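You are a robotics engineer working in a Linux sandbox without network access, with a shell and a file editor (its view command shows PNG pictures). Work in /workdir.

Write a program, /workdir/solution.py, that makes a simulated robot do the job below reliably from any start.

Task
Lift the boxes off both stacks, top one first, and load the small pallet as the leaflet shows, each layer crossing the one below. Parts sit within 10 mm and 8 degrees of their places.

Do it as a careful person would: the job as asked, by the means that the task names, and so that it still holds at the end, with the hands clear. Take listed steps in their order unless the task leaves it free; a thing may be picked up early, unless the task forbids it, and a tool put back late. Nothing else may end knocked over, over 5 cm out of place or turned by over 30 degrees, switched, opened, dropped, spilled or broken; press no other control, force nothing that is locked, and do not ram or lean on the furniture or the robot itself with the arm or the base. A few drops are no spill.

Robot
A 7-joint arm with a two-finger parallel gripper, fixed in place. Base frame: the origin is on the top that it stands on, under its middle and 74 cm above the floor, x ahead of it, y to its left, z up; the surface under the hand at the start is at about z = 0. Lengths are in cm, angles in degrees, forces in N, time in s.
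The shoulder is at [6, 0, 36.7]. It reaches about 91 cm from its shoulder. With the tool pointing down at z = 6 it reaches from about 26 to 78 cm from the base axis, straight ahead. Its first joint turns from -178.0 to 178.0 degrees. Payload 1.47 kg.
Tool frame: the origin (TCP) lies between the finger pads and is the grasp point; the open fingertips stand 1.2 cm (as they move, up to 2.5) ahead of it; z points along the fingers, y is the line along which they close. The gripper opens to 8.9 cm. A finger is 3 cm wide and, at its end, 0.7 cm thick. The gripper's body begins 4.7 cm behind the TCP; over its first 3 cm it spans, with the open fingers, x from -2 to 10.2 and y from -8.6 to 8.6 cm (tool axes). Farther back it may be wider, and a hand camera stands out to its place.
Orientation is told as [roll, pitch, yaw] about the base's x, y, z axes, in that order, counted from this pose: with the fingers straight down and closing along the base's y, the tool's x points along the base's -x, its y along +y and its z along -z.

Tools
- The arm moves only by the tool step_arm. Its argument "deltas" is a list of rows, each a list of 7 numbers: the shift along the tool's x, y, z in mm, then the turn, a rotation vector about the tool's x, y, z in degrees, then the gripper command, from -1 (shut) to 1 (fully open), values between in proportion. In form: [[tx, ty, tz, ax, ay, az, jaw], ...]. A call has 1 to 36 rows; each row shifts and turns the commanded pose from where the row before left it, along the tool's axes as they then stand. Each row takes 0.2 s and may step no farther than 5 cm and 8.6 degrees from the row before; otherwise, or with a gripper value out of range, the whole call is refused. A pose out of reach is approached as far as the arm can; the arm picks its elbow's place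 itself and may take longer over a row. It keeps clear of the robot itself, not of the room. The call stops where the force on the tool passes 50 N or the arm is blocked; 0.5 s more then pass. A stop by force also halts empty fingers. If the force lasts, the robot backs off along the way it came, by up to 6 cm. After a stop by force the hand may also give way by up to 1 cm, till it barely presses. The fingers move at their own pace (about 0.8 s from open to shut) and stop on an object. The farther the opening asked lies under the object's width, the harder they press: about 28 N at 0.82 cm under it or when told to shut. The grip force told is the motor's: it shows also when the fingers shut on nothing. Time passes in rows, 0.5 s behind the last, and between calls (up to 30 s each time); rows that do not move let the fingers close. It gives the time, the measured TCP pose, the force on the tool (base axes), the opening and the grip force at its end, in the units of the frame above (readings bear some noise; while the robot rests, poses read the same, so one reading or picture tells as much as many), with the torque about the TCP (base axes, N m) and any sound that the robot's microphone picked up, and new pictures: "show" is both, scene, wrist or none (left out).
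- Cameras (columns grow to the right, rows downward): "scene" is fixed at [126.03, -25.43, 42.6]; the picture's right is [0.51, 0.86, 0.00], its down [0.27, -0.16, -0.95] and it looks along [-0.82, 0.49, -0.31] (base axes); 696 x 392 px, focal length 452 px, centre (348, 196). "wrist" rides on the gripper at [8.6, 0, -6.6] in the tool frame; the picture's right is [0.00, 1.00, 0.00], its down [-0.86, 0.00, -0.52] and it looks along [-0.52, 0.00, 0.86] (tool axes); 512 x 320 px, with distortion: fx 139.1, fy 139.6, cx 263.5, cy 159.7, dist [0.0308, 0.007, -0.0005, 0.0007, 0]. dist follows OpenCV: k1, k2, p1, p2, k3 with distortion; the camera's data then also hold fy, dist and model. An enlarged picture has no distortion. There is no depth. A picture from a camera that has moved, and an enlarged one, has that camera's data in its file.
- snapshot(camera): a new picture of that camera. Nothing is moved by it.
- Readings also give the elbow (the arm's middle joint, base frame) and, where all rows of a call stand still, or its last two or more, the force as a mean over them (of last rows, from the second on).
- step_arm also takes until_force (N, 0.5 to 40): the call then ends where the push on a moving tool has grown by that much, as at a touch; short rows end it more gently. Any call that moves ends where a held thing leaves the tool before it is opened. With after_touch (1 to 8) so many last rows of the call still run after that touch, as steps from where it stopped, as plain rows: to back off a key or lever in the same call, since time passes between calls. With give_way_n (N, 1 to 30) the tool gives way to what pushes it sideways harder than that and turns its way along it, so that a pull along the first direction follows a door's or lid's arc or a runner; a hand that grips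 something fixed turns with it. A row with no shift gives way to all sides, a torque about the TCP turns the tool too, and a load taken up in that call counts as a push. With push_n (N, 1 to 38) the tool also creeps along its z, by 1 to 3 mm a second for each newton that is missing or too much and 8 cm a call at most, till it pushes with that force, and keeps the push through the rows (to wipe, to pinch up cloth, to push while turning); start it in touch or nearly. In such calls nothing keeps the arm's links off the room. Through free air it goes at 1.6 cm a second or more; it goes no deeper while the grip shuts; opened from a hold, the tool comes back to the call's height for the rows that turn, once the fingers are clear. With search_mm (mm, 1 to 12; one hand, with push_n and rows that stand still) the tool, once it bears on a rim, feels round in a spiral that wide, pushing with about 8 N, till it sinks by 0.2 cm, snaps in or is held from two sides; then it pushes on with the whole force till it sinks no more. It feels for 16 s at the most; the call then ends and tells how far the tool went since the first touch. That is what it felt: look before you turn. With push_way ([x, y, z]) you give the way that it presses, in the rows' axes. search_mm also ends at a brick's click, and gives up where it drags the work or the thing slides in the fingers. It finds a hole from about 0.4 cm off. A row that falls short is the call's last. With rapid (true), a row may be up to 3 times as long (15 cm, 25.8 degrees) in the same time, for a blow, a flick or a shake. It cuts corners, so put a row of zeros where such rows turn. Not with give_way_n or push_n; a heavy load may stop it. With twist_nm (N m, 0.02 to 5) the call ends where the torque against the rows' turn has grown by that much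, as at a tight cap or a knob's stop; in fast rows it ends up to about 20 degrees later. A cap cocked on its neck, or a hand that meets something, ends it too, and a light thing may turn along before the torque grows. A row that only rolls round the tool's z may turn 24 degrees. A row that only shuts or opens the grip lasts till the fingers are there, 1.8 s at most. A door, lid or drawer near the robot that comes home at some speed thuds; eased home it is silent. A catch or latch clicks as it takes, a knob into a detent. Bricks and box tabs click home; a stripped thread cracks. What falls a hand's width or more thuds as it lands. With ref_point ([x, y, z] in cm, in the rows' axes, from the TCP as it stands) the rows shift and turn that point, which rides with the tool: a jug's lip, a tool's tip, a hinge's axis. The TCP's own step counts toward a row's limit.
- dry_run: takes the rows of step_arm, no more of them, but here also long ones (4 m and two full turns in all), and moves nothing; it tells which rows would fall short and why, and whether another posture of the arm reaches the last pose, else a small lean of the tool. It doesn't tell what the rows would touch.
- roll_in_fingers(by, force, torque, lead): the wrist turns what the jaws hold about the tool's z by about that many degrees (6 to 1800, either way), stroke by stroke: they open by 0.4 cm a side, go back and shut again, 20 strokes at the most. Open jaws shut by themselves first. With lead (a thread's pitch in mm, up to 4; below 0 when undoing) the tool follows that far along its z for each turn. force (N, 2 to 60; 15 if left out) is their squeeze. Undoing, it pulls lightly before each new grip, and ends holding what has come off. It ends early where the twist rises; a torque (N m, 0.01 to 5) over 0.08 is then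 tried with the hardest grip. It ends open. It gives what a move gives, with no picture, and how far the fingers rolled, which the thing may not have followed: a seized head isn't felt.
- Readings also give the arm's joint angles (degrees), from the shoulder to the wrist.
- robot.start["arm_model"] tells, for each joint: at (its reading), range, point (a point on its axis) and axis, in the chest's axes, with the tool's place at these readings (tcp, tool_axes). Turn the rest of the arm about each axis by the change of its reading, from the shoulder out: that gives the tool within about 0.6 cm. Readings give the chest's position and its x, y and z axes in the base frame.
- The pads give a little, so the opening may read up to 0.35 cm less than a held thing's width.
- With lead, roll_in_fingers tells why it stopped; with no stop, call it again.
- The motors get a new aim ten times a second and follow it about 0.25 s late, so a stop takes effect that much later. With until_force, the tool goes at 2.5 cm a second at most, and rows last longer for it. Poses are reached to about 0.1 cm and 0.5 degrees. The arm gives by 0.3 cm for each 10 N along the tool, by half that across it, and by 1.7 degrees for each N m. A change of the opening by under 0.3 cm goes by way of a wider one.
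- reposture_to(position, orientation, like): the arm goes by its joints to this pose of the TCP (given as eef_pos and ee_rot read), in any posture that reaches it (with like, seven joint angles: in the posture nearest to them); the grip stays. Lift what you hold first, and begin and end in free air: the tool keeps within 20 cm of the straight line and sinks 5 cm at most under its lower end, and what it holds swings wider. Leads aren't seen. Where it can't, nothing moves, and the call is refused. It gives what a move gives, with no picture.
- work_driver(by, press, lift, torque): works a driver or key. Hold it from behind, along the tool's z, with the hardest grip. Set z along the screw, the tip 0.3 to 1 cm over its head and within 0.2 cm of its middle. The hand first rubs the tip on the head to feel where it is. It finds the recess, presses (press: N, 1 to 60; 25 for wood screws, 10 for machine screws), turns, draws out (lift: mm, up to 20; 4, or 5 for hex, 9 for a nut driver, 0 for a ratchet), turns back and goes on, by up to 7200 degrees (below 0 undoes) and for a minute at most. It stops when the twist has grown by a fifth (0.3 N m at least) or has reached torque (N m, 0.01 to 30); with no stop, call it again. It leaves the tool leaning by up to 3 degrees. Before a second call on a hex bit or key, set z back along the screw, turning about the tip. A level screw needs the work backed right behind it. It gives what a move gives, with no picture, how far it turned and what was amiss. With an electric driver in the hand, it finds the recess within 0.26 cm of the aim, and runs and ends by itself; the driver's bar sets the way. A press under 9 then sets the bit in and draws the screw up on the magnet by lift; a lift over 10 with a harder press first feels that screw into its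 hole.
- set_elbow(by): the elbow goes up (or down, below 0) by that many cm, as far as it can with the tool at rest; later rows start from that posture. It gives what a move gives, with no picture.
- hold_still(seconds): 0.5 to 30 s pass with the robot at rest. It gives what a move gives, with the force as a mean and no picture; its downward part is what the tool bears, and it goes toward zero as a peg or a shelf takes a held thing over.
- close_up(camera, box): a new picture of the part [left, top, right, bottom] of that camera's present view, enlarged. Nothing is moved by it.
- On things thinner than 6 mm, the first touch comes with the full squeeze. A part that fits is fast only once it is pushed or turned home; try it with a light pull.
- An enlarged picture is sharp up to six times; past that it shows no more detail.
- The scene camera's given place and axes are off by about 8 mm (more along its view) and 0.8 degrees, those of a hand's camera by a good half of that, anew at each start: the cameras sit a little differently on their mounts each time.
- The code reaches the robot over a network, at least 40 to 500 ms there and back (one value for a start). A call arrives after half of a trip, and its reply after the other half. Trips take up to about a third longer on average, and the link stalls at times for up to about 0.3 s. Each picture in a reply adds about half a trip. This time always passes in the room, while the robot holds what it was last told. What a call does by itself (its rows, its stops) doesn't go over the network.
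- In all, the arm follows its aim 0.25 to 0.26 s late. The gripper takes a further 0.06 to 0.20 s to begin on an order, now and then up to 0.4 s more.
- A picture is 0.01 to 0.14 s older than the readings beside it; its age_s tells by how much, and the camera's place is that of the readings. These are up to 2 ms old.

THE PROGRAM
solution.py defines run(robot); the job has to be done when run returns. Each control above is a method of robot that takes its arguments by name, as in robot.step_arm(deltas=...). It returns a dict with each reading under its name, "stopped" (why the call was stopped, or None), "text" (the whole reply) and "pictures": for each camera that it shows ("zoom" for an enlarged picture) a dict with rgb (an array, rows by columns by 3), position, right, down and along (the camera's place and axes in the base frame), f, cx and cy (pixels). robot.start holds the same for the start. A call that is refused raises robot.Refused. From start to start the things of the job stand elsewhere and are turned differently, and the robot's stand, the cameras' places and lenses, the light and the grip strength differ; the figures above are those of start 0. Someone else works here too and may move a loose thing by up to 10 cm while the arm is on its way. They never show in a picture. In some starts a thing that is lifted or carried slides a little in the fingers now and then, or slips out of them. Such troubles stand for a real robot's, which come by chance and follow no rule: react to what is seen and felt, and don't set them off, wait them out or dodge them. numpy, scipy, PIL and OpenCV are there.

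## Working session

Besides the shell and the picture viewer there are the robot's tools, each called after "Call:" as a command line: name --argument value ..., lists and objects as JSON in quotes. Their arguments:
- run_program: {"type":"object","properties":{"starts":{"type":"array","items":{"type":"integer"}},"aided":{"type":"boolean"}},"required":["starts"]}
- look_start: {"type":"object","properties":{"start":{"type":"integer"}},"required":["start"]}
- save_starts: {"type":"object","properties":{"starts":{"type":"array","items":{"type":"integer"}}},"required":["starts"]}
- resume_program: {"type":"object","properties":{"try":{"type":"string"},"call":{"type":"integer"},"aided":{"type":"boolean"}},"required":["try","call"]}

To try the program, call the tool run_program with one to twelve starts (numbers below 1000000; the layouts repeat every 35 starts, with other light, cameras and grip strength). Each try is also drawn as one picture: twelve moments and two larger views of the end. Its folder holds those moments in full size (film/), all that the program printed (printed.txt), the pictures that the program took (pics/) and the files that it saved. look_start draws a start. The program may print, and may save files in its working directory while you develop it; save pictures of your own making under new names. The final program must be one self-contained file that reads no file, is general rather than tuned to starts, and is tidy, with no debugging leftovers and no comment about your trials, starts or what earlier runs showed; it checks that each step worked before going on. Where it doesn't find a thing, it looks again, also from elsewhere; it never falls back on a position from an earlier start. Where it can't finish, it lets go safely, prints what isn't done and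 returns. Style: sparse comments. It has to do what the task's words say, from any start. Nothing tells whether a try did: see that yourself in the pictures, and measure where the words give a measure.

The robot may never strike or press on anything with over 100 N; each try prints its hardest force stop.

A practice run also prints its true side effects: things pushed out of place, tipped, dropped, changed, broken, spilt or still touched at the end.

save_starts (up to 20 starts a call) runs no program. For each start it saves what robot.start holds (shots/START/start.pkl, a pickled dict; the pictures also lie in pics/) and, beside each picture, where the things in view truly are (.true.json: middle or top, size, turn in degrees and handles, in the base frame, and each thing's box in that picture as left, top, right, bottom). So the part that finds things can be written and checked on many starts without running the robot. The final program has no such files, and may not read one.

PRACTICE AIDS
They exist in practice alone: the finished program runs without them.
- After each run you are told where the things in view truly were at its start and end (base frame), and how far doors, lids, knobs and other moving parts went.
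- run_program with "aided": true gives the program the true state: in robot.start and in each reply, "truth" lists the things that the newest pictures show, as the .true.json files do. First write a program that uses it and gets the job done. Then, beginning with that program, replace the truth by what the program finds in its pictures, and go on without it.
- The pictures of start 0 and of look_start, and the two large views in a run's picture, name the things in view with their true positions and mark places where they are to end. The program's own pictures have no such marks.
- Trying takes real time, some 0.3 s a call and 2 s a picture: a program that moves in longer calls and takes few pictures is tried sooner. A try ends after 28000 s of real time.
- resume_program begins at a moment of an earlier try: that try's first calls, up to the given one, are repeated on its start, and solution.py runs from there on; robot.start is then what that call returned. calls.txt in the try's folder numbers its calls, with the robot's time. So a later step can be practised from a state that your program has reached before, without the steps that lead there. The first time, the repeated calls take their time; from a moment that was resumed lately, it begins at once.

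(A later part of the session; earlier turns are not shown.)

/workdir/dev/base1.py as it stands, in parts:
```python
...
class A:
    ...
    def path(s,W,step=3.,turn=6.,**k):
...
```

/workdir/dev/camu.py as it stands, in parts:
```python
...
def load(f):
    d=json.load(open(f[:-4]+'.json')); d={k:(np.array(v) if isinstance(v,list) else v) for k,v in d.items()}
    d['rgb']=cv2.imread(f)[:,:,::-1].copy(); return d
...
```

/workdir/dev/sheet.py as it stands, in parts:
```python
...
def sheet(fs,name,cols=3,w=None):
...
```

```bash
cd /workdir; for f in x_wide x_wide_run x_cart x_cart_run x_common truthroom t_vis t_wide t_cart build short sheet; do echo "#### $f"; cat dev/$f.py; done; cut -c1-600 dev/x_layouts.py
```

```text
#### x_wide

def line(*stops, count=6):
    return np.array([between(a, b, share) for a, b in zip(stops, stops[1:]) for share in np.linspace(0, 1, count)])

class WideMove:
    """One way to take the wide box by an edge and to lay it down, far edge first."""
    def __init__(self, source, grip, depth, rest, tilt):
        self.source, self.grip, self.depth, self.rest, self.tilt = source, grip, depth, rest, tilt
        self.take, self.land = source @ grip, self.tipped(tilt) @ grip
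        self.before = self.take @ shift(z=-depth - 3)
        self.lifted, self.over = raised(self.take, 25), shift(z=12) @ self.land

    def tipped(self, angle):
        return self.rest @ shift(9.5, 0, -2.5) @ turn('y', angle) @ shift(-9.5, 0, 2.5)

    def opened(self, pose, opening):
        """The pose that leaves the lower fingertip where it is while the hand opens."""
        return pose @ shift(0, np.sign(self.grip[2, 1]) * (opening - 5) / 2, tip_ahead(5) - tip_ahead(opening))

    def lowering(self, pose):
        """The near edge goes down its arc on the lower finger, which then draws out."""
        slope, edge = np.radians(self.tilt), np.array([[-9.5, 0, -2.5]])
        height = self.depth * np.sin(slope) + 0.9
        angles = np.linspace(self.tilt, np.degrees(np.arcsin(height / 19)), 5)
        arc = np.array([apply(self.tipped(angle), edge)[0] for angle in angles])
        stops = [shift(*(point - arc[0])) @ pose for point in arc[1:]]
        return stops + [shift(*(-(self.depth + 1.5) * self.rest[:3, 0])) @ stops[-1]]

    @property
    def route(self):
        *_, low, out = self.lowering(self.opened(self.land, OPEN))
        return [raised(self.before, 28), self.before, self.take, self.lifted, self.over, self.land, low, out, raised(out, 22)]

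def plan_wide(arm, room):
    box, pallet = room.of_kind('wide')[0], room.of_kind('pallet')[0]
    hand, moves = hand_spheres(OPEN), []
    for side, skew, roll in itertools.product(range(4), (0, -20, 20, -38, 38), (-90, 90)):
        source = box.pose @ turn('z', 90 * side)
        depths = np.arange(2.6, 1.2, -0.1)
        sink = 1.5 * abs(np.sin(np.radians(skew)))
        grips = np.array([shift(depth - sink - 9.5) @ turn('z', skew) @ shift(-tip_ahead(5)) @ turn('y', 90) @ turn('z', roll) for depth in depths])
        fits = (room.clearance(source @ grips, hand_spheres(5.2)[:24], [box]) > -0.1 ) 
        tips = np.array([[x, -np.sign(roll) * 3.2, tip_ahead(5), 0] for x in (-1.5, 0, 1.5)])
        fits = (room.clearance(source @ grips, tips, [box]) > 0.4) & (room.clearance(source @ grips, hand[24:]) > 0.7) & (depths - sink > 1.3)
        if not fits.any():
            continue
        depth, grip = depths[fits][0], grips[fits][0]
        load = np.vstack([hand[24:], np.pad(apply(inv(grip), box.skin((5, 5, 2))), ((0, 0), (0, 1)))])
        for dest, tilt in itertools.product(range(4), (24, 33, 42)):
            move = WideMove(source, grip, depth, pallet.pose @ shift(z=4.05) @ turn('z', 90 * dest), tilt)
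            route = move.route
            if arm.model.spare_reach(np.array(route)).min() < 0.5:
                continue
            gap = min(room.clearance(line(*route[:2]), hand).min(),
                      room.clearance(line(*route[1:4], count=4), hand[24:], [box]).min(),
                      room.clearance(line(*route[3:6]), load, [box, pallet]).min(),
                      room.clearance(line(*route[5:], count=4), hand[24:], [box]).min())
            move.info = dict(side=side, skew=skew, roll=roll, dest=dest, tilt=tilt, depth=depth - sink, gap=gap)
            if gap > 0.7:
                moves.append((min(gap, 2) + 2 * (depth - sink) - abs(skew) / 30 - tilt / 15, move))
    moves = sorted(moves, key=lambda entry: -entry[0])[:60]
    which, trails = arm.options([move.route for _, move in moves], sideways=True)
    ease = arm.model.ease(trails, room, but=[box])
    score = np.minimum(ease, 4) + np.array([moves[i][0] for i in which]) - np.abs(np.diff(trails, axis=1)).sum((1, 2)) / 400
    return [(moves[which[i]][1], trails[i], ease[i], score[i]) for i in np.argsort(-score) if ease[i] > 0.5]
#### x_wide_run

def do_wide(d):
    arm, room = d.arm, d.room
    m, trail, ease, score = plan_wide(arm, room)[0]
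    d.p(m.info, ease, trail[0], trail[-1])
    rest = m.rest
    arm.travel(trail[0]); d.log('travel')
    arm.go(m.before); arm.settle(m.before); d.log('pre')
    arm.move(m.take, step=1, until_force=8); d.log('in')
    arm.grip(0); d.log('shut', 'wide', m.source)
    arm.go(shift(z=1.5) @ m.take, step=0.5); arm.play([arm.aim] * 3); d.log('lift', 'wide', m.source)
    arm.go(m.lifted, m.over, step=2.5); arm.play([arm.aim] * 3); d.log('over', 'wide', rest)
    arm.go(shift(z=2.5) @ m.land, step=2.5)
    arm.move(shift(z=-1) @ m.land, step=0.3, until_force=1.5); d.log('land', 'wide', rest)
    os_ = np.linspace(arm.opening, OPEN, 9)[1:]
    arm.play([m.opened(arm.aim, o) for o in os_], list(os_)); d.log('open', 'wide', rest)
    *arc, out = m.lowering(arm.aim)
    arm.move(*arc, step=0.7, until_force=6); d.log('low', 'wide', rest)
    arm.go(out, step=0.6); d.log('out', 'wide', rest)
    arm.go(raised(out, 22)); d.log('up')
    room.of_kind('wide')[0].pose = rest
    return m

def run(robot):
    d = Dev(robot); arm, room = d.arm, d.room
    m = do_wide(d); rest = m.rest
    top = shift(*rest[:2, 3], 8.1 + 1.2) @ turn('z', bearing(rest[:3, 3]) + 180) @ DOWN
    q, miss = arm.model.solve(top[None] @ shift(z=-2), arm.seeds(top)[1:2])
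    arm.travel(q[0])
    arm.move(top @ shift(z=1), step=0.3, until_force=5); d.log('touch', 'wide', rest)
    for k, (dx, dy, a) in enumerate([(1, 0, 0), (0, 1, 0), (0, 0, 5), (-1, -1, -5)]):
        goal = shift(*(rest[:3, :3] @ [dx, dy, 0])) @ arm.aim @ turn('z', -a)
        arm.play([between(arm.aim, goal, s) for s in np.linspace(0, 1, 8)] + [goal] * 2, push_n=8); arm.aim = shift(z=arm.pose[2, 3] - arm.aim[2, 3]) @ arm.aim
        d.log(f'drag {dx} {dy} {a}', 'wide', rest)
    arm.go(raised(arm.aim, 20)); d.log('end', 'wide', rest)
#### x_cart

def slot(pallet, layer, index, gap=WORKING_GAP):
    hand = LAYERS[layer][1]
    return pallet.pose @ turn('z', 90 * index) @ shift(hand * (5.6 + gap) / 2, (13 + gap) / 2, 8.95 + 4.8 * layer)

class Grip:
    """A way to take a carton from above: off its middle, pitched along it and rolled across it."""

    def __init__(self, offset, flip, pitch, roll):
        self.offset, self.roll, self.side = offset, roll, np.sign(roll) or 1
        self.info = (offset, flip, pitch, roll)
        self.lean = turn('y', pitch) @ turn('z', flip) @ DOWN
        deepest, slope = 4.2 - 1.5 * np.sin(np.radians(abs(pitch))), np.radians(abs(roll))
        self.overlap = min(3.2, deepest * np.cos(slope) - 5.6 * np.sin(slope))
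        weak = max(0, 2.4 - self.overlap)
        self.cost = abs(offset) * (0.5 + 2 * weak) + (pitch / 25) ** 2 + abs(pitch) / 30 + abs(roll) / 3 + 3 * weak
        self.take, self.hold = self.pose(roll), self.pose(0)

    def width(self, roll):
        return (5.6 + self.overlap * np.sin(np.radians(abs(roll)))) / np.cos(np.radians(roll))

    def pose(self, roll):
        """The tool in the carton's frame. A carton taken aslant swings flat about its upper edge."""
        width = self.width(roll)
        return (shift(self.offset, 2.8 * self.side, 2.4) @ turn('x', roll) @ shift(0, -self.side * width / 2, -self.overlap)
                @ self.lean @ shift(z=-tip_ahead(width)))

    def held(self, opening):
        rolls = np.linspace(0, abs(self.roll), 9)
        return self.pose(self.side * np.interp(opening + 0.05, self.width(rolls), rolls))

def either_way(*values):
    return [0] + [sign * value for value in values for sign in (1, -1)]

GRIPS = [grip for grip in itertools.starmap(Grip, itertools.product(either_way(1.8, 3, 4.5), (0, 180), either_way(15, 30, 45), either_way(8, 14, 19, 23, 26, 29, 32)))
         if grip.overlap > 0.55 and abs(grip.offset) < 1.5 * grip.overlap]

def carton_grips():
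    return np.array([g.take for g in GRIPS]), np.array([g.hold for g in GRIPS]), np.array([g.cost for g in GRIPS]), [g.info for g in GRIPS]

def carry_height(room, box, start, end):
    """How high the middle of the carton has to pass over what lies along its way."""
    way = np.linspace(start[:2, 3], end[:2, 3], 12)
    near = [thing.top for thing in room.things + STAND[:1] if thing is not box and
            thing.distance(np.pad(way, ((0, 0), (0, 1)), constant_values=thing.centre[2])).min() < 9]
    return max(near + [start[2, 3] - 2.4, end[2, 3] - 2.4]) + 4.9

def plan_carton(arm, room, box, places):
    takes, holds, costs, info = carton_grips()
    hand, fingers = hand_spheres(OPEN)[24:], hand_spheres(8.0)[:24]

    def strain(poses, backs):
        floor = poses[0, 2, 3] - 4
        but = [box] + [thing for thing in room.things if thing.top < floor + 3]
        gap = np.min([np.minimum(room.clearance(poses @ shift(z=-back), fingers, but) + 0.4,
                                 room.clearance(poses @ shift(z=-back), hand)) for back in backs], 0)
        spare = arm.model.spare_reach(poses)
        return np.where((gap > 0.6) & (spare > 0.3), 3 * np.maximum(0, 1.5 - gap) + np.maximum(0, 2 - spare) + np.maximum(0, spare - 42), np.inf)

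    ends = [place @ turn('z', end) for place in places for end in (0, 180)]
    poses = box.pose @ takes
    inboard = poses[:, :3, 0] @ turn('z', bearing(box.centre))[:3, 0] < -0.5
    twists = [abs(wrap(yaw_of(end) - bearing(end[:3, 3]) - yaw_of(box.pose) + bearing(box.centre))) for end in ends]
    totals = np.array([strain(end @ holds, [0]) + twist / 120 for end, twist in zip(ends, twists)]) + costs + strain(poses, [0, 4, 8]) + inboard
    totals[totals > np.sort(totals, axis=0)[1]] = np.inf
    order = np.argsort(totals, axis=None)[:np.isfinite(totals).sum()]
    found = []
    for first in range(0, min(len(order), 400), 25):
        batch = list(zip(*np.unravel_index(order[first:first + 25], totals.shape)))
        if found and found[0]['score'] < totals[batch[0]] + 0.5:
            break
        routes = []
        for e, g in batch:
            take, put, height = poses[g], ends[e] @ holds[g], carry_height(room, box, box.pose, ends[e])
            before = take @ shift(z=-8.5)
            routes.append([arm.at_height(before, room.skyline() + 4), before, take, arm.at_height(take, take[2, 3] + height - box.centre[2]),
                           shift(z=height - ends[e][2, 3]) @ put, put, put @ shift(z=-8)])
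        which, trails = arm.options(routes)
        if not len(which):
            continue
        eases = arm.model.ease(trails, room, hand[8:], [box])
        for i, trail, ease in zip(which, trails, eases):
            e, g = batch[i]
            if ease > 0.3:
                score = totals[e, g] + 2 * max(0, 2.5 - ease) + np.abs(trail[:, [2, 6]]).max(0).sum() / 300
                found.append(dict(grip=GRIPS[g], box=box, take=takes[g], hold=holds[g], end=ends[e], route=routes[i], trail=trail, info=info[g], ease=ease, score=score, spare=arm.model.spare_reach(poses[g])))
        found.sort(key=lambda plan: plan['score'])
    return found

def urgency(box, pallet):
    return min(np.linalg.norm((box.centre - pallet.centre)[:2]), 90 - np.linalg.norm((box.centre - SHOULDER)[:2]))
#### x_cart_run

def sync(d, thing):
    T = [b for b in blocks_from_truth(d.zoom(thing.centre, 110)) if b.kind == thing.kind]
    if not T: d.p('   not seen', thing.kind); return
    b = min(T, key=lambda b: np.linalg.norm(b.centre - thing.centre))
    e = np.linalg.norm(b.centre - thing.centre)
    if e > 0.3: d.p('   MOVED', thing.kind, thing.centre, b.centre, yaw_of(thing.pose), yaw_of(b.pose))
    if e < 11 and not any(np.linalg.norm(b.centre - o.centre) < 1 for o in d.room.things if o is not thing): thing.pose = b.pose

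def do_carton(d, box, places):
    arm, room = d.arm, d.room
    sync(d, box)
    plans = plan_carton(arm, room, box, places)
    if not plans: raise Trouble('no plan')
    p = plans[0]; above, before, take, lifted, over, put, away = p['route']; end = p['end']; kind = box.kind
    d.p('==', kind, box.centre, p['info'], 'ease %.1f spare %.1f' % (p['ease'], p['spare']))
    source = box.pose
    arm.travel(p['trail'][0])
    arm.jaw = OPEN if p['info'][3] else 8.0
    arm.go(before); arm.settle(before)
    arm.move(take, step=1.2, until_force=8); arm.settle(take)
    arm.grip(0); d.log('shut')
    g = p['grip']
    first = box.pose @ shift(0, -g.roll / 16, 2.5) @ g.take
    arm.go(first, step=0.8); arm.go(shift(z=2) @ lifted, step=2.5); d.log('lift', kind, arm.pose @ inv(g.held(arm.opening)))
    put = end @ g.held(arm.opening); over = raised(put, over[2, 3] + 2)
    arm.go(over); d.log('over', kind, arm.pose @ inv(g.held(arm.opening)))
    side = shift(*(0.4 * (end[:3, 3] - room.of_kind('pallet')[0].centre) * [1, 1, 0] / 7))
    arm.go(shift(z=5.8) @ side @ put)
    arm.move(shift(z=0.8) @ side @ put, step=1, until_force=5)
    arm.go(shift(z=0.8) @ put, step=0.5); arm.settle(shift(z=0.8) @ put)
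    arm.move(shift(z=-1.8) @ arm.aim, step=0.25, until_force=2.5); d.log('down')
    arm.grip(8.0); arm.go(away, step=2); d.log('left', kind, end)
    box.pose = end

def run(robot):
    d = Dev(robot); arm, room = d.arm, d.room
    try: all_(d)
    except Trouble as e:
        print(e); d.p('TROUBLE', e); d.log('trouble')

def all_(d):
    arm, room = d.arm, d.room
    do_wide(d)
    pal = room.of_kind('pallet')[0]
    for layer, (kind, _) in enumerate(LAYERS):
        boxes = room.of_kind(kind); places = [slot(pal, layer, i) for i in range(4)]
        while boxes:
            b = next((b for b in sorted(boxes, key=lambda b: urgency(b, pal)) if plan_carton(arm, room, b, places)), None)
            if b is None: raise Trouble('no plan')
            do_carton(d, b, places)
            boxes.remove(b); places = [s for s in places if np.linalg.norm(s[:3, 3] - b.centre) > 1]
    arm.rise(40)
#### x_common

np.set_printoptions(precision=2,suppress=True,linewidth=200)
import time
class Dev:
    def __init__(s,robot):
        s.robot=robot; s.T=robot.start['truth']
        P=[t for t in s.T if t['name'].startswith('small')]
        w=[t for t in s.T if t['name'].startswith('wide')][0]['centre']
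        for k,L in LAYOUTS.items():
            w2=[t for t in L if t['name'].startswith('wide')][0]['centre']
            if np.allclose(w,w2,atol=.15): s.L=L; s.k=k
        s.room=room_from_truth(s.L); s.arm=Arm(robot,s.room); s.f=open('log.txt','w')
    def p(s,*a): print(*a,file=s.f,flush=True)
    def zoom(s,P,w=70):
        c=s.robot.start['pictures']['scene']; Q=np.array([c['right'],c['down'],c['along']])@(np.array(P)-c['position'])
        u,v=c['cx']+c['f']*Q[0]/Q[2],c['cy']+c['f']*Q[1]/Q[2]
        u=np.clip(u,w,696-w); v=np.clip(v,w*.56,392-w*.56)
        return s.robot.close_up(camera='scene',box=[int(u-w),int(v-w*.56),int(u+w),int(v+w*.56)])['truth']
    def log(s,t,who=None,frame=None):
        r=s.arm.reading; s.p(t,r['clock'],r['eef_pos'],r['ee_rot'],'q',np.round(r['joint angles']).astype(int).tolist(),'F',r['contact_force'],'T',r['wrist_torque'],'o',r['opening'],r['grip_force'],(r["stopped"] or "")[:40], r.get('sound',''))
        if who:
            T=s.zoom(s.arm.pose[:3,3],110)
            for t in T:
                if t['name'].startswith(who) and np.linalg.norm(np.array(t["centre"])-(s.arm.pose if frame is None else frame)[:3,3])<(20 if who=="wide" else 5):
                    c=np.array(t['centre']); y=t['yaw']
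                    if frame is not None: c=apply(inv(frame),c[None])[0]; y=wrap(y-yaw_of(frame),90)
                    s.p('      ',t['name'],c,round(y,1),'tilt',t['tilt'],t['foot_top_z'])
#### truthroom
KIND={'wide':'wide','brow':'brown','whit':'white','gree':'green','smal':'pallet'}
def blocks_from_truth(T):
    return [Block(KIND[t['name'][:4]],shift(*t['centre'])@turn('z',t['yaw'])) for t in T if t['name'][:4] in KIND]
def room_from_truth(T):
    room=Room(); room.things=blocks_from_truth(T); P=room.of_kind('pallet')[0]
    bench=shift(*P.centre[:2])@turn('z',yaw_of(P.pose))
    L=[t for t in T if 'leaflet' in t['name']]
    lp=shift(*L[0]['centre'][:2])@turn('z',L[0]['yaw']) if L else bench@shift(16,30)
    C=1.5; org=bench@shift(-90,-60,0); g=np.stack(np.meshgrid(np.arange(120),np.arange(90),np.arange(44),indexing='ij'),-1)*C
    pts=apply(org,g.reshape(-1,3)); l=apply(inv(lp),pts); b=apply(inv(bench),pts)
    occ=((np.abs(l[:,0])<21)&(np.abs(l[:,1])<9.7)&(l[:,2]<(l[:,1]+9.7)*1.4))|((b[:,1]>55)&(b[:,2]<60))
    room.field=ndimage.distance_transform_edt(~occ.reshape(g.shape[:3]))*C-C/2
    room.to_cells=np.diag([1/C,1/C,1/C,1])@inv(org)
    return room
#### t_vis
import pickle,sys,glob,time
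for n in ('p1_geo','p2_arm','p3_view','truthroom'): exec(open(f'/workdir/dev/{n}.py').read())
np.set_printoptions(precision=2,suppress=True,linewidth=200)
def tool(p,r):
    T=shift(*p); T[:3,:3]=Rotation.from_euler('xyz',r,degrees=True).as_matrix(); return T@DOWN
def err(b,B):
    t=min([t for t in B if t.kind==b.kind],key=lambda t:np.linalg.norm(t.centre-b.centre))
    return '%.2f/%.1f'%(np.linalg.norm(t.centre-b.centre),wrap(yaw_of(t.pose)-yaw_of(b.pose),90 if b.kind=='wide' else 180))
if __name__=='__main__':
  for f in sorted(glob.glob('runs/01*/survey.pkl')):
    V,T=pickle.load(open(f,'rb')); B=blocks_from_truth(T); cam=Camera()
    W={t:View(p,cam,tool(a,b),OPEN) for t,p,a,b in V}
    t=tint_of(W['v1'].image).reshape(-1,2); d=t[:,1]-t[:,0]; cam.cast=np.median(t[(d>0.28)&(W['v1'].image[...,2].ravel()>50)],0)-TINTS['table'][:2]
    print(f,cam.cast)
    for tag in('v1','v2'):
      o='   '+tag
      for kind,h in(('pallet',3.1),('wide',19.4),('brown',14.4)):
        t0=time.time(); F=scan(W[tag],kind,h,lambda p:np.hypot(p[:,0]-6,p[:,1])<90); o+=' | %s %.1fs'%(kind,time.time()-t0)
        for b in F[:4]:
            fit([b],[W[tag]],[]); o+=' %s(%.2f)'%(err(b,B),support(b,[W[tag]],[]))
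      print(o)
#### t_wide
import sys,pickle,time
sys.path.insert(0,'/workdir')
exec(open('/workdir/solution.py').read())
class R: pass
for k in map(int,sys.argv[1:]):
    r=R(); r.start=pickle.load(open(f'/workdir/shots/{k}/start.pkl','rb'))
    room=room_from_truth(LAYOUTS[k]); arm=Arm(r,room); t=time.time()
    try: P=plan_wide(arm,room)
    except Exception as e: print(k,repr(e)); continue
    if not P: print(k,'none'); continue
    plan,trail,ease,score=P[0]
    print(k,len(P),'%.1fs'%(time.time()-t),' '.join('%s %g'%(a,round(float(b),1)) for a,b in plan.info.items()),'ease %.1f'%ease,trail[0].round().astype(int),trail[-1].round().astype(int))
#### t_cart
import sys,pickle,time
exec(open('/workdir/solution.py').read())
class R: pass
for k in map(int,sys.argv[1:]):
    r=R(); r.start=pickle.load(open(f'/workdir/shots/{k}/start.pkl','rb'))
    room=room_from_truth(LAYOUTS[k]); arm=Arm(r,room); t=time.time()
    pal=room.of_kind('pallet')[0]; room.of_kind('wide')[0].pose=pal.pose@shift(z=4.05)
    out=[]
    for layer,(kind,_) in enumerate(LAYERS):
        boxes=room.of_kind(kind); places=[slot(pal,layer,i) for i in range(4)]
        while boxes:
            b=min(boxes,key=lambda b:urgency(b,pal)); p=(plan_carton(arm,room,b,places) or [None])[0]
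            if p is None: out.append(kind+' NONE r%.0f'%np.hypot(b.centre[0]-6,b.centre[1])); boxes.remove(b); b.pose=places.pop(); continue
            b=p['box']; rr=np.hypot(b.centre[0]-6,b.centre[1])
            if abs(p['info'][2])>15 or abs(p['info'][3])>8 or p['ease']<1.2: out.append('%s r%.0f o%g p%d R%d e%.1f s%.1f'%(kind[0],rr,p['info'][0],p['info'][2],p['info'][3],p['ease'],p['spare']))
            boxes.remove(b); b.pose=p['end']; places=[s for s in places if np.linalg.norm(s[:3,3]-b.centre)>1]
    print(k,'%.0fs'%(time.time()-t),' | '.join(out),flush=True)
#### build
import sys
open('/workdir/solution.py','w').write(''.join(open('/workdir/dev/'+n+'.py').read() for n in sys.argv[1:]))
#### short
import sys,re
for l in open(sys.argv[1]):
    l=re.sub(r'\[[^\]]*\] \[[^\]]*\] q \[[^\]]*\] ','',l.rstrip()); l=re.sub(r'(gearbox|coupling|filter|flat) box','',l); l=re.sub(r' +',' ',l)
    print(('' if l.startswith(' ') else '\n')+l[:130],end='')
#### sheet
import cv2,glob,numpy as np,sys
def sheet(fs,name,cols=3,w=None):
    ims=[]
    for f in fs:
        im=cv2.imread(f) if isinstance(f,str) else f
        if w: im=cv2.resize(im,(w,int(im.shape[0]*w/im.shape[1])),interpolation=cv2.INTER_AREA)
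        if isinstance(f,str): cv2.putText(im,f.split('/')[1][4:]+' '+f.split('/')[-1][:-4],(3,14),0,0.45,(0,0,255),1)
        ims.append(im)
    H=max(i.shape[0] for i in ims); W=max(i.shape[1] for i in ims)
    ims=[cv2.copyMakeBorder(i,0,H-i.shape[0],0,W-i.shape[1],0) for i in ims]
    while len(ims)%cols: ims.append(ims[0]*0)
    cv2.imwrite(name,np.vstack([np.hstack(ims[r:r+cols]) for r in range(0,len(ims),cols)]))
if __name__=='__main__':
    sheet(sys.argv[4:],sys.argv[1],int(sys.argv[2]),int(sys.argv[3]) or None)

LAYOUTS={0: [{'name': 'wide flat box', 'centre': [27.3, 15.8, 16.9], 'yaw': 35.0}, {'name': 'brown gearbox box', 'centre': [23.4, 13.3, 12.0], 'yaw': 124.0}, {'name': 'brown gearbox box', 'centre': [31.2, 18.4, 12.0], 'yaw': 123.0}, {'name': 'brown gearbox box', 'centre': [68.8, 12.8, 12.0], 'yaw': -101.0}, {'name': 'brown gearbox box', 'centre': [82.6, 10.6, 12.0], 'yaw': -98.0}, {'name': 'white coupling box', 'centre': [23.2, 13.3, 7.2], 'yaw': 124.0}, {'name': 'white coupling box', 'centre': [31.1, 18.6, 7.2], 'yaw': 124.0}, {'name': 'white coupling box', 'centre': [68.9, 12.5, 7.2], 'yaw':
```

```bash
cd /workdir; cat dev/survey_prog.py; ls runs; ls runs/*/ | head -60; ls shots/0 shots/0/*; ls tmp | head -50
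```

```text
import numpy as np, cv2, pickle, time
from scipy.spatial.transform import Rotation as Rot
np.set_printoptions(precision=2,suppress=True,linewidth=200)
R0=np.diag([-1.,1,-1])
def rz(a): return Rot.from_euler('z',a,degrees=True).as_matrix()
def ry(a): return Rot.from_euler('y',a,degrees=True).as_matrix()
def rx(a): return Rot.from_euler('x',a,degrees=True).as_matrix()
def pose(r): return np.array(r['eef_pos'],float), Rot.from_euler('xyz',r['ee_rot'],degrees=True).as_matrix()@R0
def rpy(R): return Rot.from_matrix(R@R0).as_euler('xyz',degrees=True).tolist()
def rows(p0,Ra,p1,Rb,jaw,step=4.0,turn=7.):
    rv=Rot.from_matrix(Ra.T@Rb).as_rotvec(degrees=True)
    n=int(max(1,np.ceil(np.linalg.norm(p1-p0)/step),np.ceil(np.linalg.norm(rv)/turn)))
    out=[];R=Ra
    for i in range(n):
        out.append([*(R.T@(p1-p0)/n*10),*(rv/n),jaw]); R=R@Rot.from_rotvec(rv/n,degrees=True).as_matrix()
    return [[float(v) for v in r] for r in out]
class B:
    def __init__(s,robot): s.robot=robot; s.r=robot.start; s.jaw=1
    def go(s,p,R,jaw=None,step=4.,turn=7.,**k):
        if jaw is not None: s.jaw=jaw
        rs=rows(*pose(s.r),np.array(p,float),R,s.jaw,step,turn)
        while rs:
            s.r=s.robot.step_arm(deltas=rs[:36],**k); rs=rs[36:]
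            if s.r['stopped']: break
        s.log(); return s.r
    def log(s,t=''):
        r=s.r; print(t,r['clock'],r['eef_pos'],r['ee_rot'],'q',r['joint angles'],'F',r['contact_force'],'T',r['wrist_torque'],'o',r['opening'],r['grip_force'],r['stopped'])
class Kin:
    def __init__(s,start):
        m=start['arm_model']; s.q0=np.array(m['at']); s.lim=np.array(m['range'])
        o=np.array([0,0,36.7])
        s.P=np.array(m['point'],float)+o; A=np.array(m['axis'],float); s.A=A/np.linalg.norm(A,axis=1)[:,None]
        s.tcp=np.array(m['tcp'])+o; s.T=Rot.from_matrix(np.array(m['tool_axes']).T).as_matrix()
    def fk(s,q):
        q=np.atleast_2d(q); n=len(q); R=np.tile(np.eye(3),(n,1,1)); t=np.zeros((n,3)); P=[];A=[]
        for j in range(7):
            p=R@s.P[j]+t; P.append(p); A.append(R@s.A[j])
            R=R@Rot.from_rotvec(np.outer(q[:,j]-s.q0[j],s.A[j]),degrees=True).as_matrix()
            t=p-R@s.P[j]
        return R@s.tcp+t,R@s.T,np.stack(P,1),np.stack(A,1)
    def ik(s,p,R,q,like=None,it=60):
        q=np.array(np.atleast_2d(q),float); like=q.copy() if like is None else like
        for i in range(it):
            pp,RR,P,A=s.fk(q)
            e=np.hstack([(p-pp)/30,Rot.from_matrix(R@RR.transpose(0,2,1)).as_rotvec()])
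            J=np.concatenate([np.cross(A,pp[:,None]-P)/30,A],2).transpose(0,2,1)
            Ji=J.transpose(0,2,1)@np.linalg.inv(J@J.transpose(0,2,1)+1e-3*np.eye(6))
            z=np.radians(like-q)*(.2 if i<it-15 else 0)
            d=z+np.einsum('nij,nj->ni',Ji,e-np.einsum('nij,nj->ni',J,z))
            d=np.degrees(d); d/=np.maximum(1,np.abs(d).max(1,keepdims=True)/20)
            q=np.clip(q+d,s.lim[:,0]+5,s.lim[:,1]-5)
        return q,np.linalg.norm(e,axis=1)*30
def frame(az,pitch,s):
    z=rz(az)@ry(pitch)@np.array([1.,0,0]); y=s*rz(az)@ry(pitch)@np.array([0,0,1.])
    return np.stack([np.cross(y,z),y,z],1)
def tip(o): 
    c=(o/2+2.6-3.5)/5.5
    return 1.2+5.5*np.sqrt(1-c*c)-4.2
class A:
    def __init__(s,robot):
        s.robot=robot; s.r=robot.start; s.o=8.9; s.p,s.R=pose(s.r); s.K=Kin(robot.start)
    def log(s,t='',who=None):
        r=s.r; print(t,r['clock'],r['eef_pos'],r['ee_rot'],'q',np.round(r['joint angles']).astype(int).tolist(),'F',r['contact_force'],'T',r['wrist_torque'],'o',r['opening'],r['grip_force'],r['stopped'] or '', r.get('sound',''))
        if who:
            for t in s.find(who): print('      ',t['name'],t['centre'],t['yaw'],t['tilt'],t['foot_top_z'])
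    def find(s,n): return [t for t in s.r['truth'] if t['name'].startswith(n)]
    def path(s,W,step=3.,turn=6.,**k):
        rs=[]
        for w in W:
            p,R=np.array(w[0],float),w[1]
            o=w[2] if len(w)>2 else s.o
            rr=rows(s.p,s.R,p,R,0,step,turn)
            for i,r in enumerate(rr): r[6]=float(np.clip((s.o+(o-s.o)*(i+1)/len(rr))/4.45-1,-1,1))
            rs+=rr; s.p,s.R,s.o=p,R,o
        while rs:
            s.r=s.robot.step_arm(deltas=rs[:36],**k); rs=rs[36:]
            if s.r['stopped']: s.p,s.R=pose(s.r); break
        return s.r
    def go(s,p,R=None,**k): return s.path([(p,s.R if R is None else R)],**k)
    def grip(s,o,**k):
        s.o=o; s.r=s.robot.step_arm(deltas=[[0,0,0,0,0,0,float(np.clip(o/4.45-1,-1,1))]],**k)
    def rep(s,p,R,seed):
        q,e=s.K.ik(np.array(p,float),R,seed); pass
        s.r=s.robot.reposture_to(position=[float(v) for v in p],orientation=rpy(R),like=q[0].tolist()); s.p,s.R=np.array(p,float),R
    def zoom(s,P,w=100):
        c=s.robot.start['pictures']['scene']; Q=np.array([c['right'],c['down'],c['along']])@(np.array(P)-c['position'])
        u,v=c['cx']+c['f']*Q[0]/Q[2],c['cy']+c['f']*Q[1]/Q[2]
        u=np.clip(u,w,696-w); v=np.clip(v,w*.56,392-w*.56)
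        r=s.robot.close_up(camera='scene',box=[int(u-w),int(v-w*.56),int(u+w),int(v+w*.56)]); s.r['truth']=r['truth']
def run(robot):
    a=A(robot); out=[]; truth={}
    CAM=np.array([8.6,0,-6.6])
    def note(r):
        for t in r['truth']: truth[(t['name'],tuple(t['centre']))]=t
    def shot(tag,box):
        r=robot.close_up(camera='wrist',box=box); note(r); out.append((tag,r['pictures']['zoom'],a.r['eef_pos'],a.r['ee_rot']))
    def view(az,r,z,turn,lean):
        R=rz(az)@ry(-lean)@rz(180+turn)@R0; p=np.array([6,0,z])+r*rz(az)[:,0]
        return p,R
    note(robot.start)
    az=np.degrees(np.arctan2(a.p[1],a.p[0]-6))
    a.go([a.p[0],a.p[1],48])
    a.rep(*view(az,36,50,0,25),[az,0,0,100,0,70,0]); shot('v1',[0,0,512,320])
    P=[t for t in truth.values() if t['name'].startswith('small')][0]; c=np.array(P['centre'])
    az=np.degrees(np.arctan2(c[1],c[0]-6)); r=np.hypot(c[1],c[0]-6)
    a.go(*view(az,max(r-8,33),50,0,22)); shot('v2',[0,0,512,320]); shot('v2z',[110,10,410,200])
    a.go(*view(az,r,32,90,0)); shot('v3',[0,0,512,320]); shot('v3z',[140,20,390,180])
    a.go(*view(az,r,32,0,0)); shot('v4z',[140,20,390,180])
    a.go(*view(az,r,32,-90,0)); shot('v5',[0,0,512,320]); shot('v5z',[140,20,390,180])
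    L=[t for t in truth.values() if 'leaflet' in t['name']]
    if L:
        s=robot.start['pictures']['scene']; Q=np.array([s['right'],s['down'],s['along']])@(np.array(L[0]['centre'])-s['position'])
        a.zoom(np.array(L[0]['centre'])+rz(L[0]['yaw'])[:,0]*8,min(300,21*s['f']/Q[2]))
    print(a.r['stopped'],a.r['joint angles'])
    pickle.dump((out,list(truth.values())),open('survey.pkl','wb'))
002_start1
004_start1
005_start0
005_start1
006_start0
007_start1
008_start0
010_start3
011_start134
011_start2
011_start44
011_start45
011_start48
011_start49
011_start52
011_start54
011_start61
011_start63
011_start68
012_start0
013_start1
014_start29
015_start22
016_start101
016_start102
016_start103
016_start105
016_start106
016_start107
016_start108
016_start109
runs/002_start1/:
pics

runs/004_start1/:
calls.txt
film.png
printed.txt
solution.py

runs/005_start0/:
calls.txt
film.png
printed.txt
solution.py

runs/005_start1/:
calls.txt
film.png
printed.txt
solution.py

runs/006_start0/:
calls.txt
film.png
printed.txt
solution.py

runs/007_start1/:
film.png
printed.txt
solution.py

runs/008_start0/:
calls.txt
film.png
printed.txt
solution.py

runs/010_start3/:
calls.txt
film.png
printed.txt
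solution.py
survey.pkl

runs/011_start134/:
calls.txt
film.png
printed.txt
solution.py
survey.pkl

runs/011_start2/:
calls.txt
film.png
printed.txt
solution.py
survey.pkl

runs/011_start44/:
shots/0/start.pkl

shots/0:
pics
start.pkl

shots/0/pics:
000_scene.json
000_scene.png
000_scene.true.json
000_wrist.json
000_wrist.png
000_wrist.true.json
a.png
a.txt
b.txt
dbg.py
dbg2.py
dbg3.py
k0.py
lay.py
lay2.py
m0.png
m1.png
mont.py
ov.py
s.png
sol_par.py
t.py
t_par.py
v.py
```

```bash
cd /workdir; cat > tmp/sv.py <<'E'
import pickle,glob,cv2,numpy as np,sys
sys.path.insert(0,'dev')
from sheet import sheet
ims=[]
for f in sorted(glob.glob('runs/01*/survey.pkl'))[:4]:
    V,T=pickle.load(open(f,'rb'))
    for t,p,a,b in V:
        if t in('v1','v2','v3'):
            im=np.ascontiguousarray(np.asarray(p['rgb'])[...,::-1]); ims.append(im); print(f,t,im.shape,round(p['f'],1),p['cx'],p['cy'],a,b)
sheet(ims,'tmp/s.png',3,600)
E
python3 tmp/sv.py; python3 -c "
import pickle
s=pickle.load(open('shots/0/start.pkl','rb'))
print(s.keys()); print({k:(v if k!='rgb' else v.shape) for k,v in s['pictures']['wrist'].items()}); print({k:(v if k!='rgb' else v.shape) for k,v in s['pictures']['scene'].items()})
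print(open('shots/0/pics/000_scene.true.json').read()[:1500])"
```

```text
runs/010_start3/survey.pkl v1 (320, 512, 3) 146.2 261.7 159.4 [45.94, -13.02, 49.99] [-0.2, 19.9, 161.9]
runs/010_start3/survey.pkl v2 (320, 512, 3) 146.2 261.7 159.4 [31.93, -27.86, 49.94] [0.0, 15.3, 132.9]
runs/010_start3/survey.pkl v3 (320, 512, 3) 146.2 261.7 159.4 [31.82, -27.89, 31.97] [-0.2, -0.2, -136.9]
runs/011_start134/survey.pkl v1 (320, 512, 3) 146.2 261.7 159.4 [38.6, 15.33, 50.0] [0.1, 25.2, -154.6]
runs/011_start134/survey.pkl v2 (320, 512, 3) 146.2 261.7 159.4 [44.4, 9.96, 49.97] [-0.1, 22.0, -165.2]
runs/011_start134/survey.pkl v3 (320, 512, 3) 146.2 261.7 159.4 [51.96, 12.0, 32.01] [-0.1, 0.3, -75.1]
runs/011_start2/survey.pkl v1 (320, 512, 3) 146.2 261.7 159.4 [30.59, -26.29, 50.0] [-0.1, 25.0, 132.9]
runs/011_start2/survey.pkl v2 (320, 512, 3) 146.2 261.7 159.4 [40.22, -9.79, 49.97] [0.0, 22.1, 163.8]
runs/011_start2/survey.pkl v3 (320, 512, 3) 146.2 261.7 159.4 [47.98, -11.95, 31.97] [0.1, -0.2, -105.9]
runs/011_start45/survey.pkl v1 (320, 512, 3) 146.2 261.7 159.4 [40.06, 11.73, 49.97] [0.1, 24.9, -160.8]
runs/011_start45/survey.pkl v2 (320, 512, 3) 146.2 261.7 159.4 [38.99, 2.58, 49.97] [-0.4, 22.2, -175.6]
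runs/011_start45/survey.pkl v3 (320, 512, 3) 146.2 261.7 159.4 [42.36, 2.85, 32.04] [-0.2, 0.1, -85.8]
dict_keys(['stopped', 'text', 'clock', 'eef_pos', 'ee_rot', 'contact_force', 'wrist_torque', 'opening', 'grip_force', 'joint angles', 'elbow', 'chest position', 'chest axes', 'pictures', 'arm_model'])
{'position': array([28.92,  2.17, 49.9 ]), 'right': array([1.9e-03, 1.0e+00, 3.0e-04]), 'down': array([ 0.856 , -0.0018,  0.5171]), 'along': array([ 5.171e-01, -8.000e-04, -8.560e-01]), 'f': 139.1, 'cx': 263.5, 'cy': 159.7, 'fy': 139.6, 'dist': array([ 0.0308,  0.007 , -0.0005,  0.0007,  0.    ]), 'model': 'radial', 'age_s': 0.045, 'rgb': (320, 512, 3)}
{'position': array([126.03, -25.43,  42.6 ]), 'right': array([0.5135, 0.8581, 0.    ]), 'down': array([ 0.2663, -0.1593, -0.9506]), 'along': array([-0.8158,  0.4881, -0.3103]), 'f': 452.0, 'cx': 348.0, 'cy': 196.0, 'age_s': 0.031, 'rgb': (392, 696, 3)}
{"time_s": 0.0, "things": [{"name": "wide flat box", "centre": [27.3, 15.8, 16.9], "size": [19.0, 19.0, 5.0], "yaw": 35.0, "tilt": 0, "foot_top_z": [14.4, 19.4], "box": [229, 145, 338, 190]}, {"name": "brown gearbox box", "centre": [23.4, 13.3, 12.0], "size": [13.0, 5.6, 4.8], "yaw": 124.0, "tilt": 0, "foot_top_z": [9.6, 14.4], "box": [246, 182, 279, 200]}, {"name": "brown gearbox box", "centre": [31.2, 18.4, 12.0], "size": [13.0, 5.6, 4.8], "yaw": 123.0, "tilt": 0, "foot_top_z": [9.6, 14.4], "box": [278, 177, 326, 206]}, {"name": "brown gearbox box", "centre": [68.8, 12.8, 12.0], "size": [13.0, 5.6, 4.8], "yaw": -101.0, "tilt": 0, "foot_top_z": [9.6, 14.4], "box": [329, 224, 414, 273]}, {"name": "brown gearbox box", "centre": [82.6, 10.6, 12.0], "size": [13.0, 5.6, 4.8], "yaw": -98.0, "tilt": 0, "foot_top_z": [9.6, 14.4], "box": [363, 255, 465, 320]}, {"name": "white coupling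 box", "centre": [23.2, 13.3, 7.2], "size": [13.0, 5.6, 4.8], "yaw": 124.0, "tilt": 0, "foot_top_z": [4.8, 9.6], "box": [247, 194, 280, 219]}, {"name": "white coupling box", "centre": [31.1, 18.6, 7.2], "size": [13.0, 5.6, 4.8], "yaw": 124.0, "tilt": 0, "foot_top_z": [4.8, 9.6], "box": [280, 191, 327, 225]}, {"name": "white coupling box", "centre": [68.9, 12.5, 7.2], "size": [13.0, 5.6, 4.8], "yaw": -101.0, "tilt": 0, "foot_top_z": [4.8, 9.6], "box": [328, 260, 376, 300]}, {"name": "white coupling box", "centre": [82.6, 10.8, 7.2], "size": [13.0, 5.6, 4.8], "yaw": -99.0, "tilt": 0, "foot_top_z": [4.8, 9.
```

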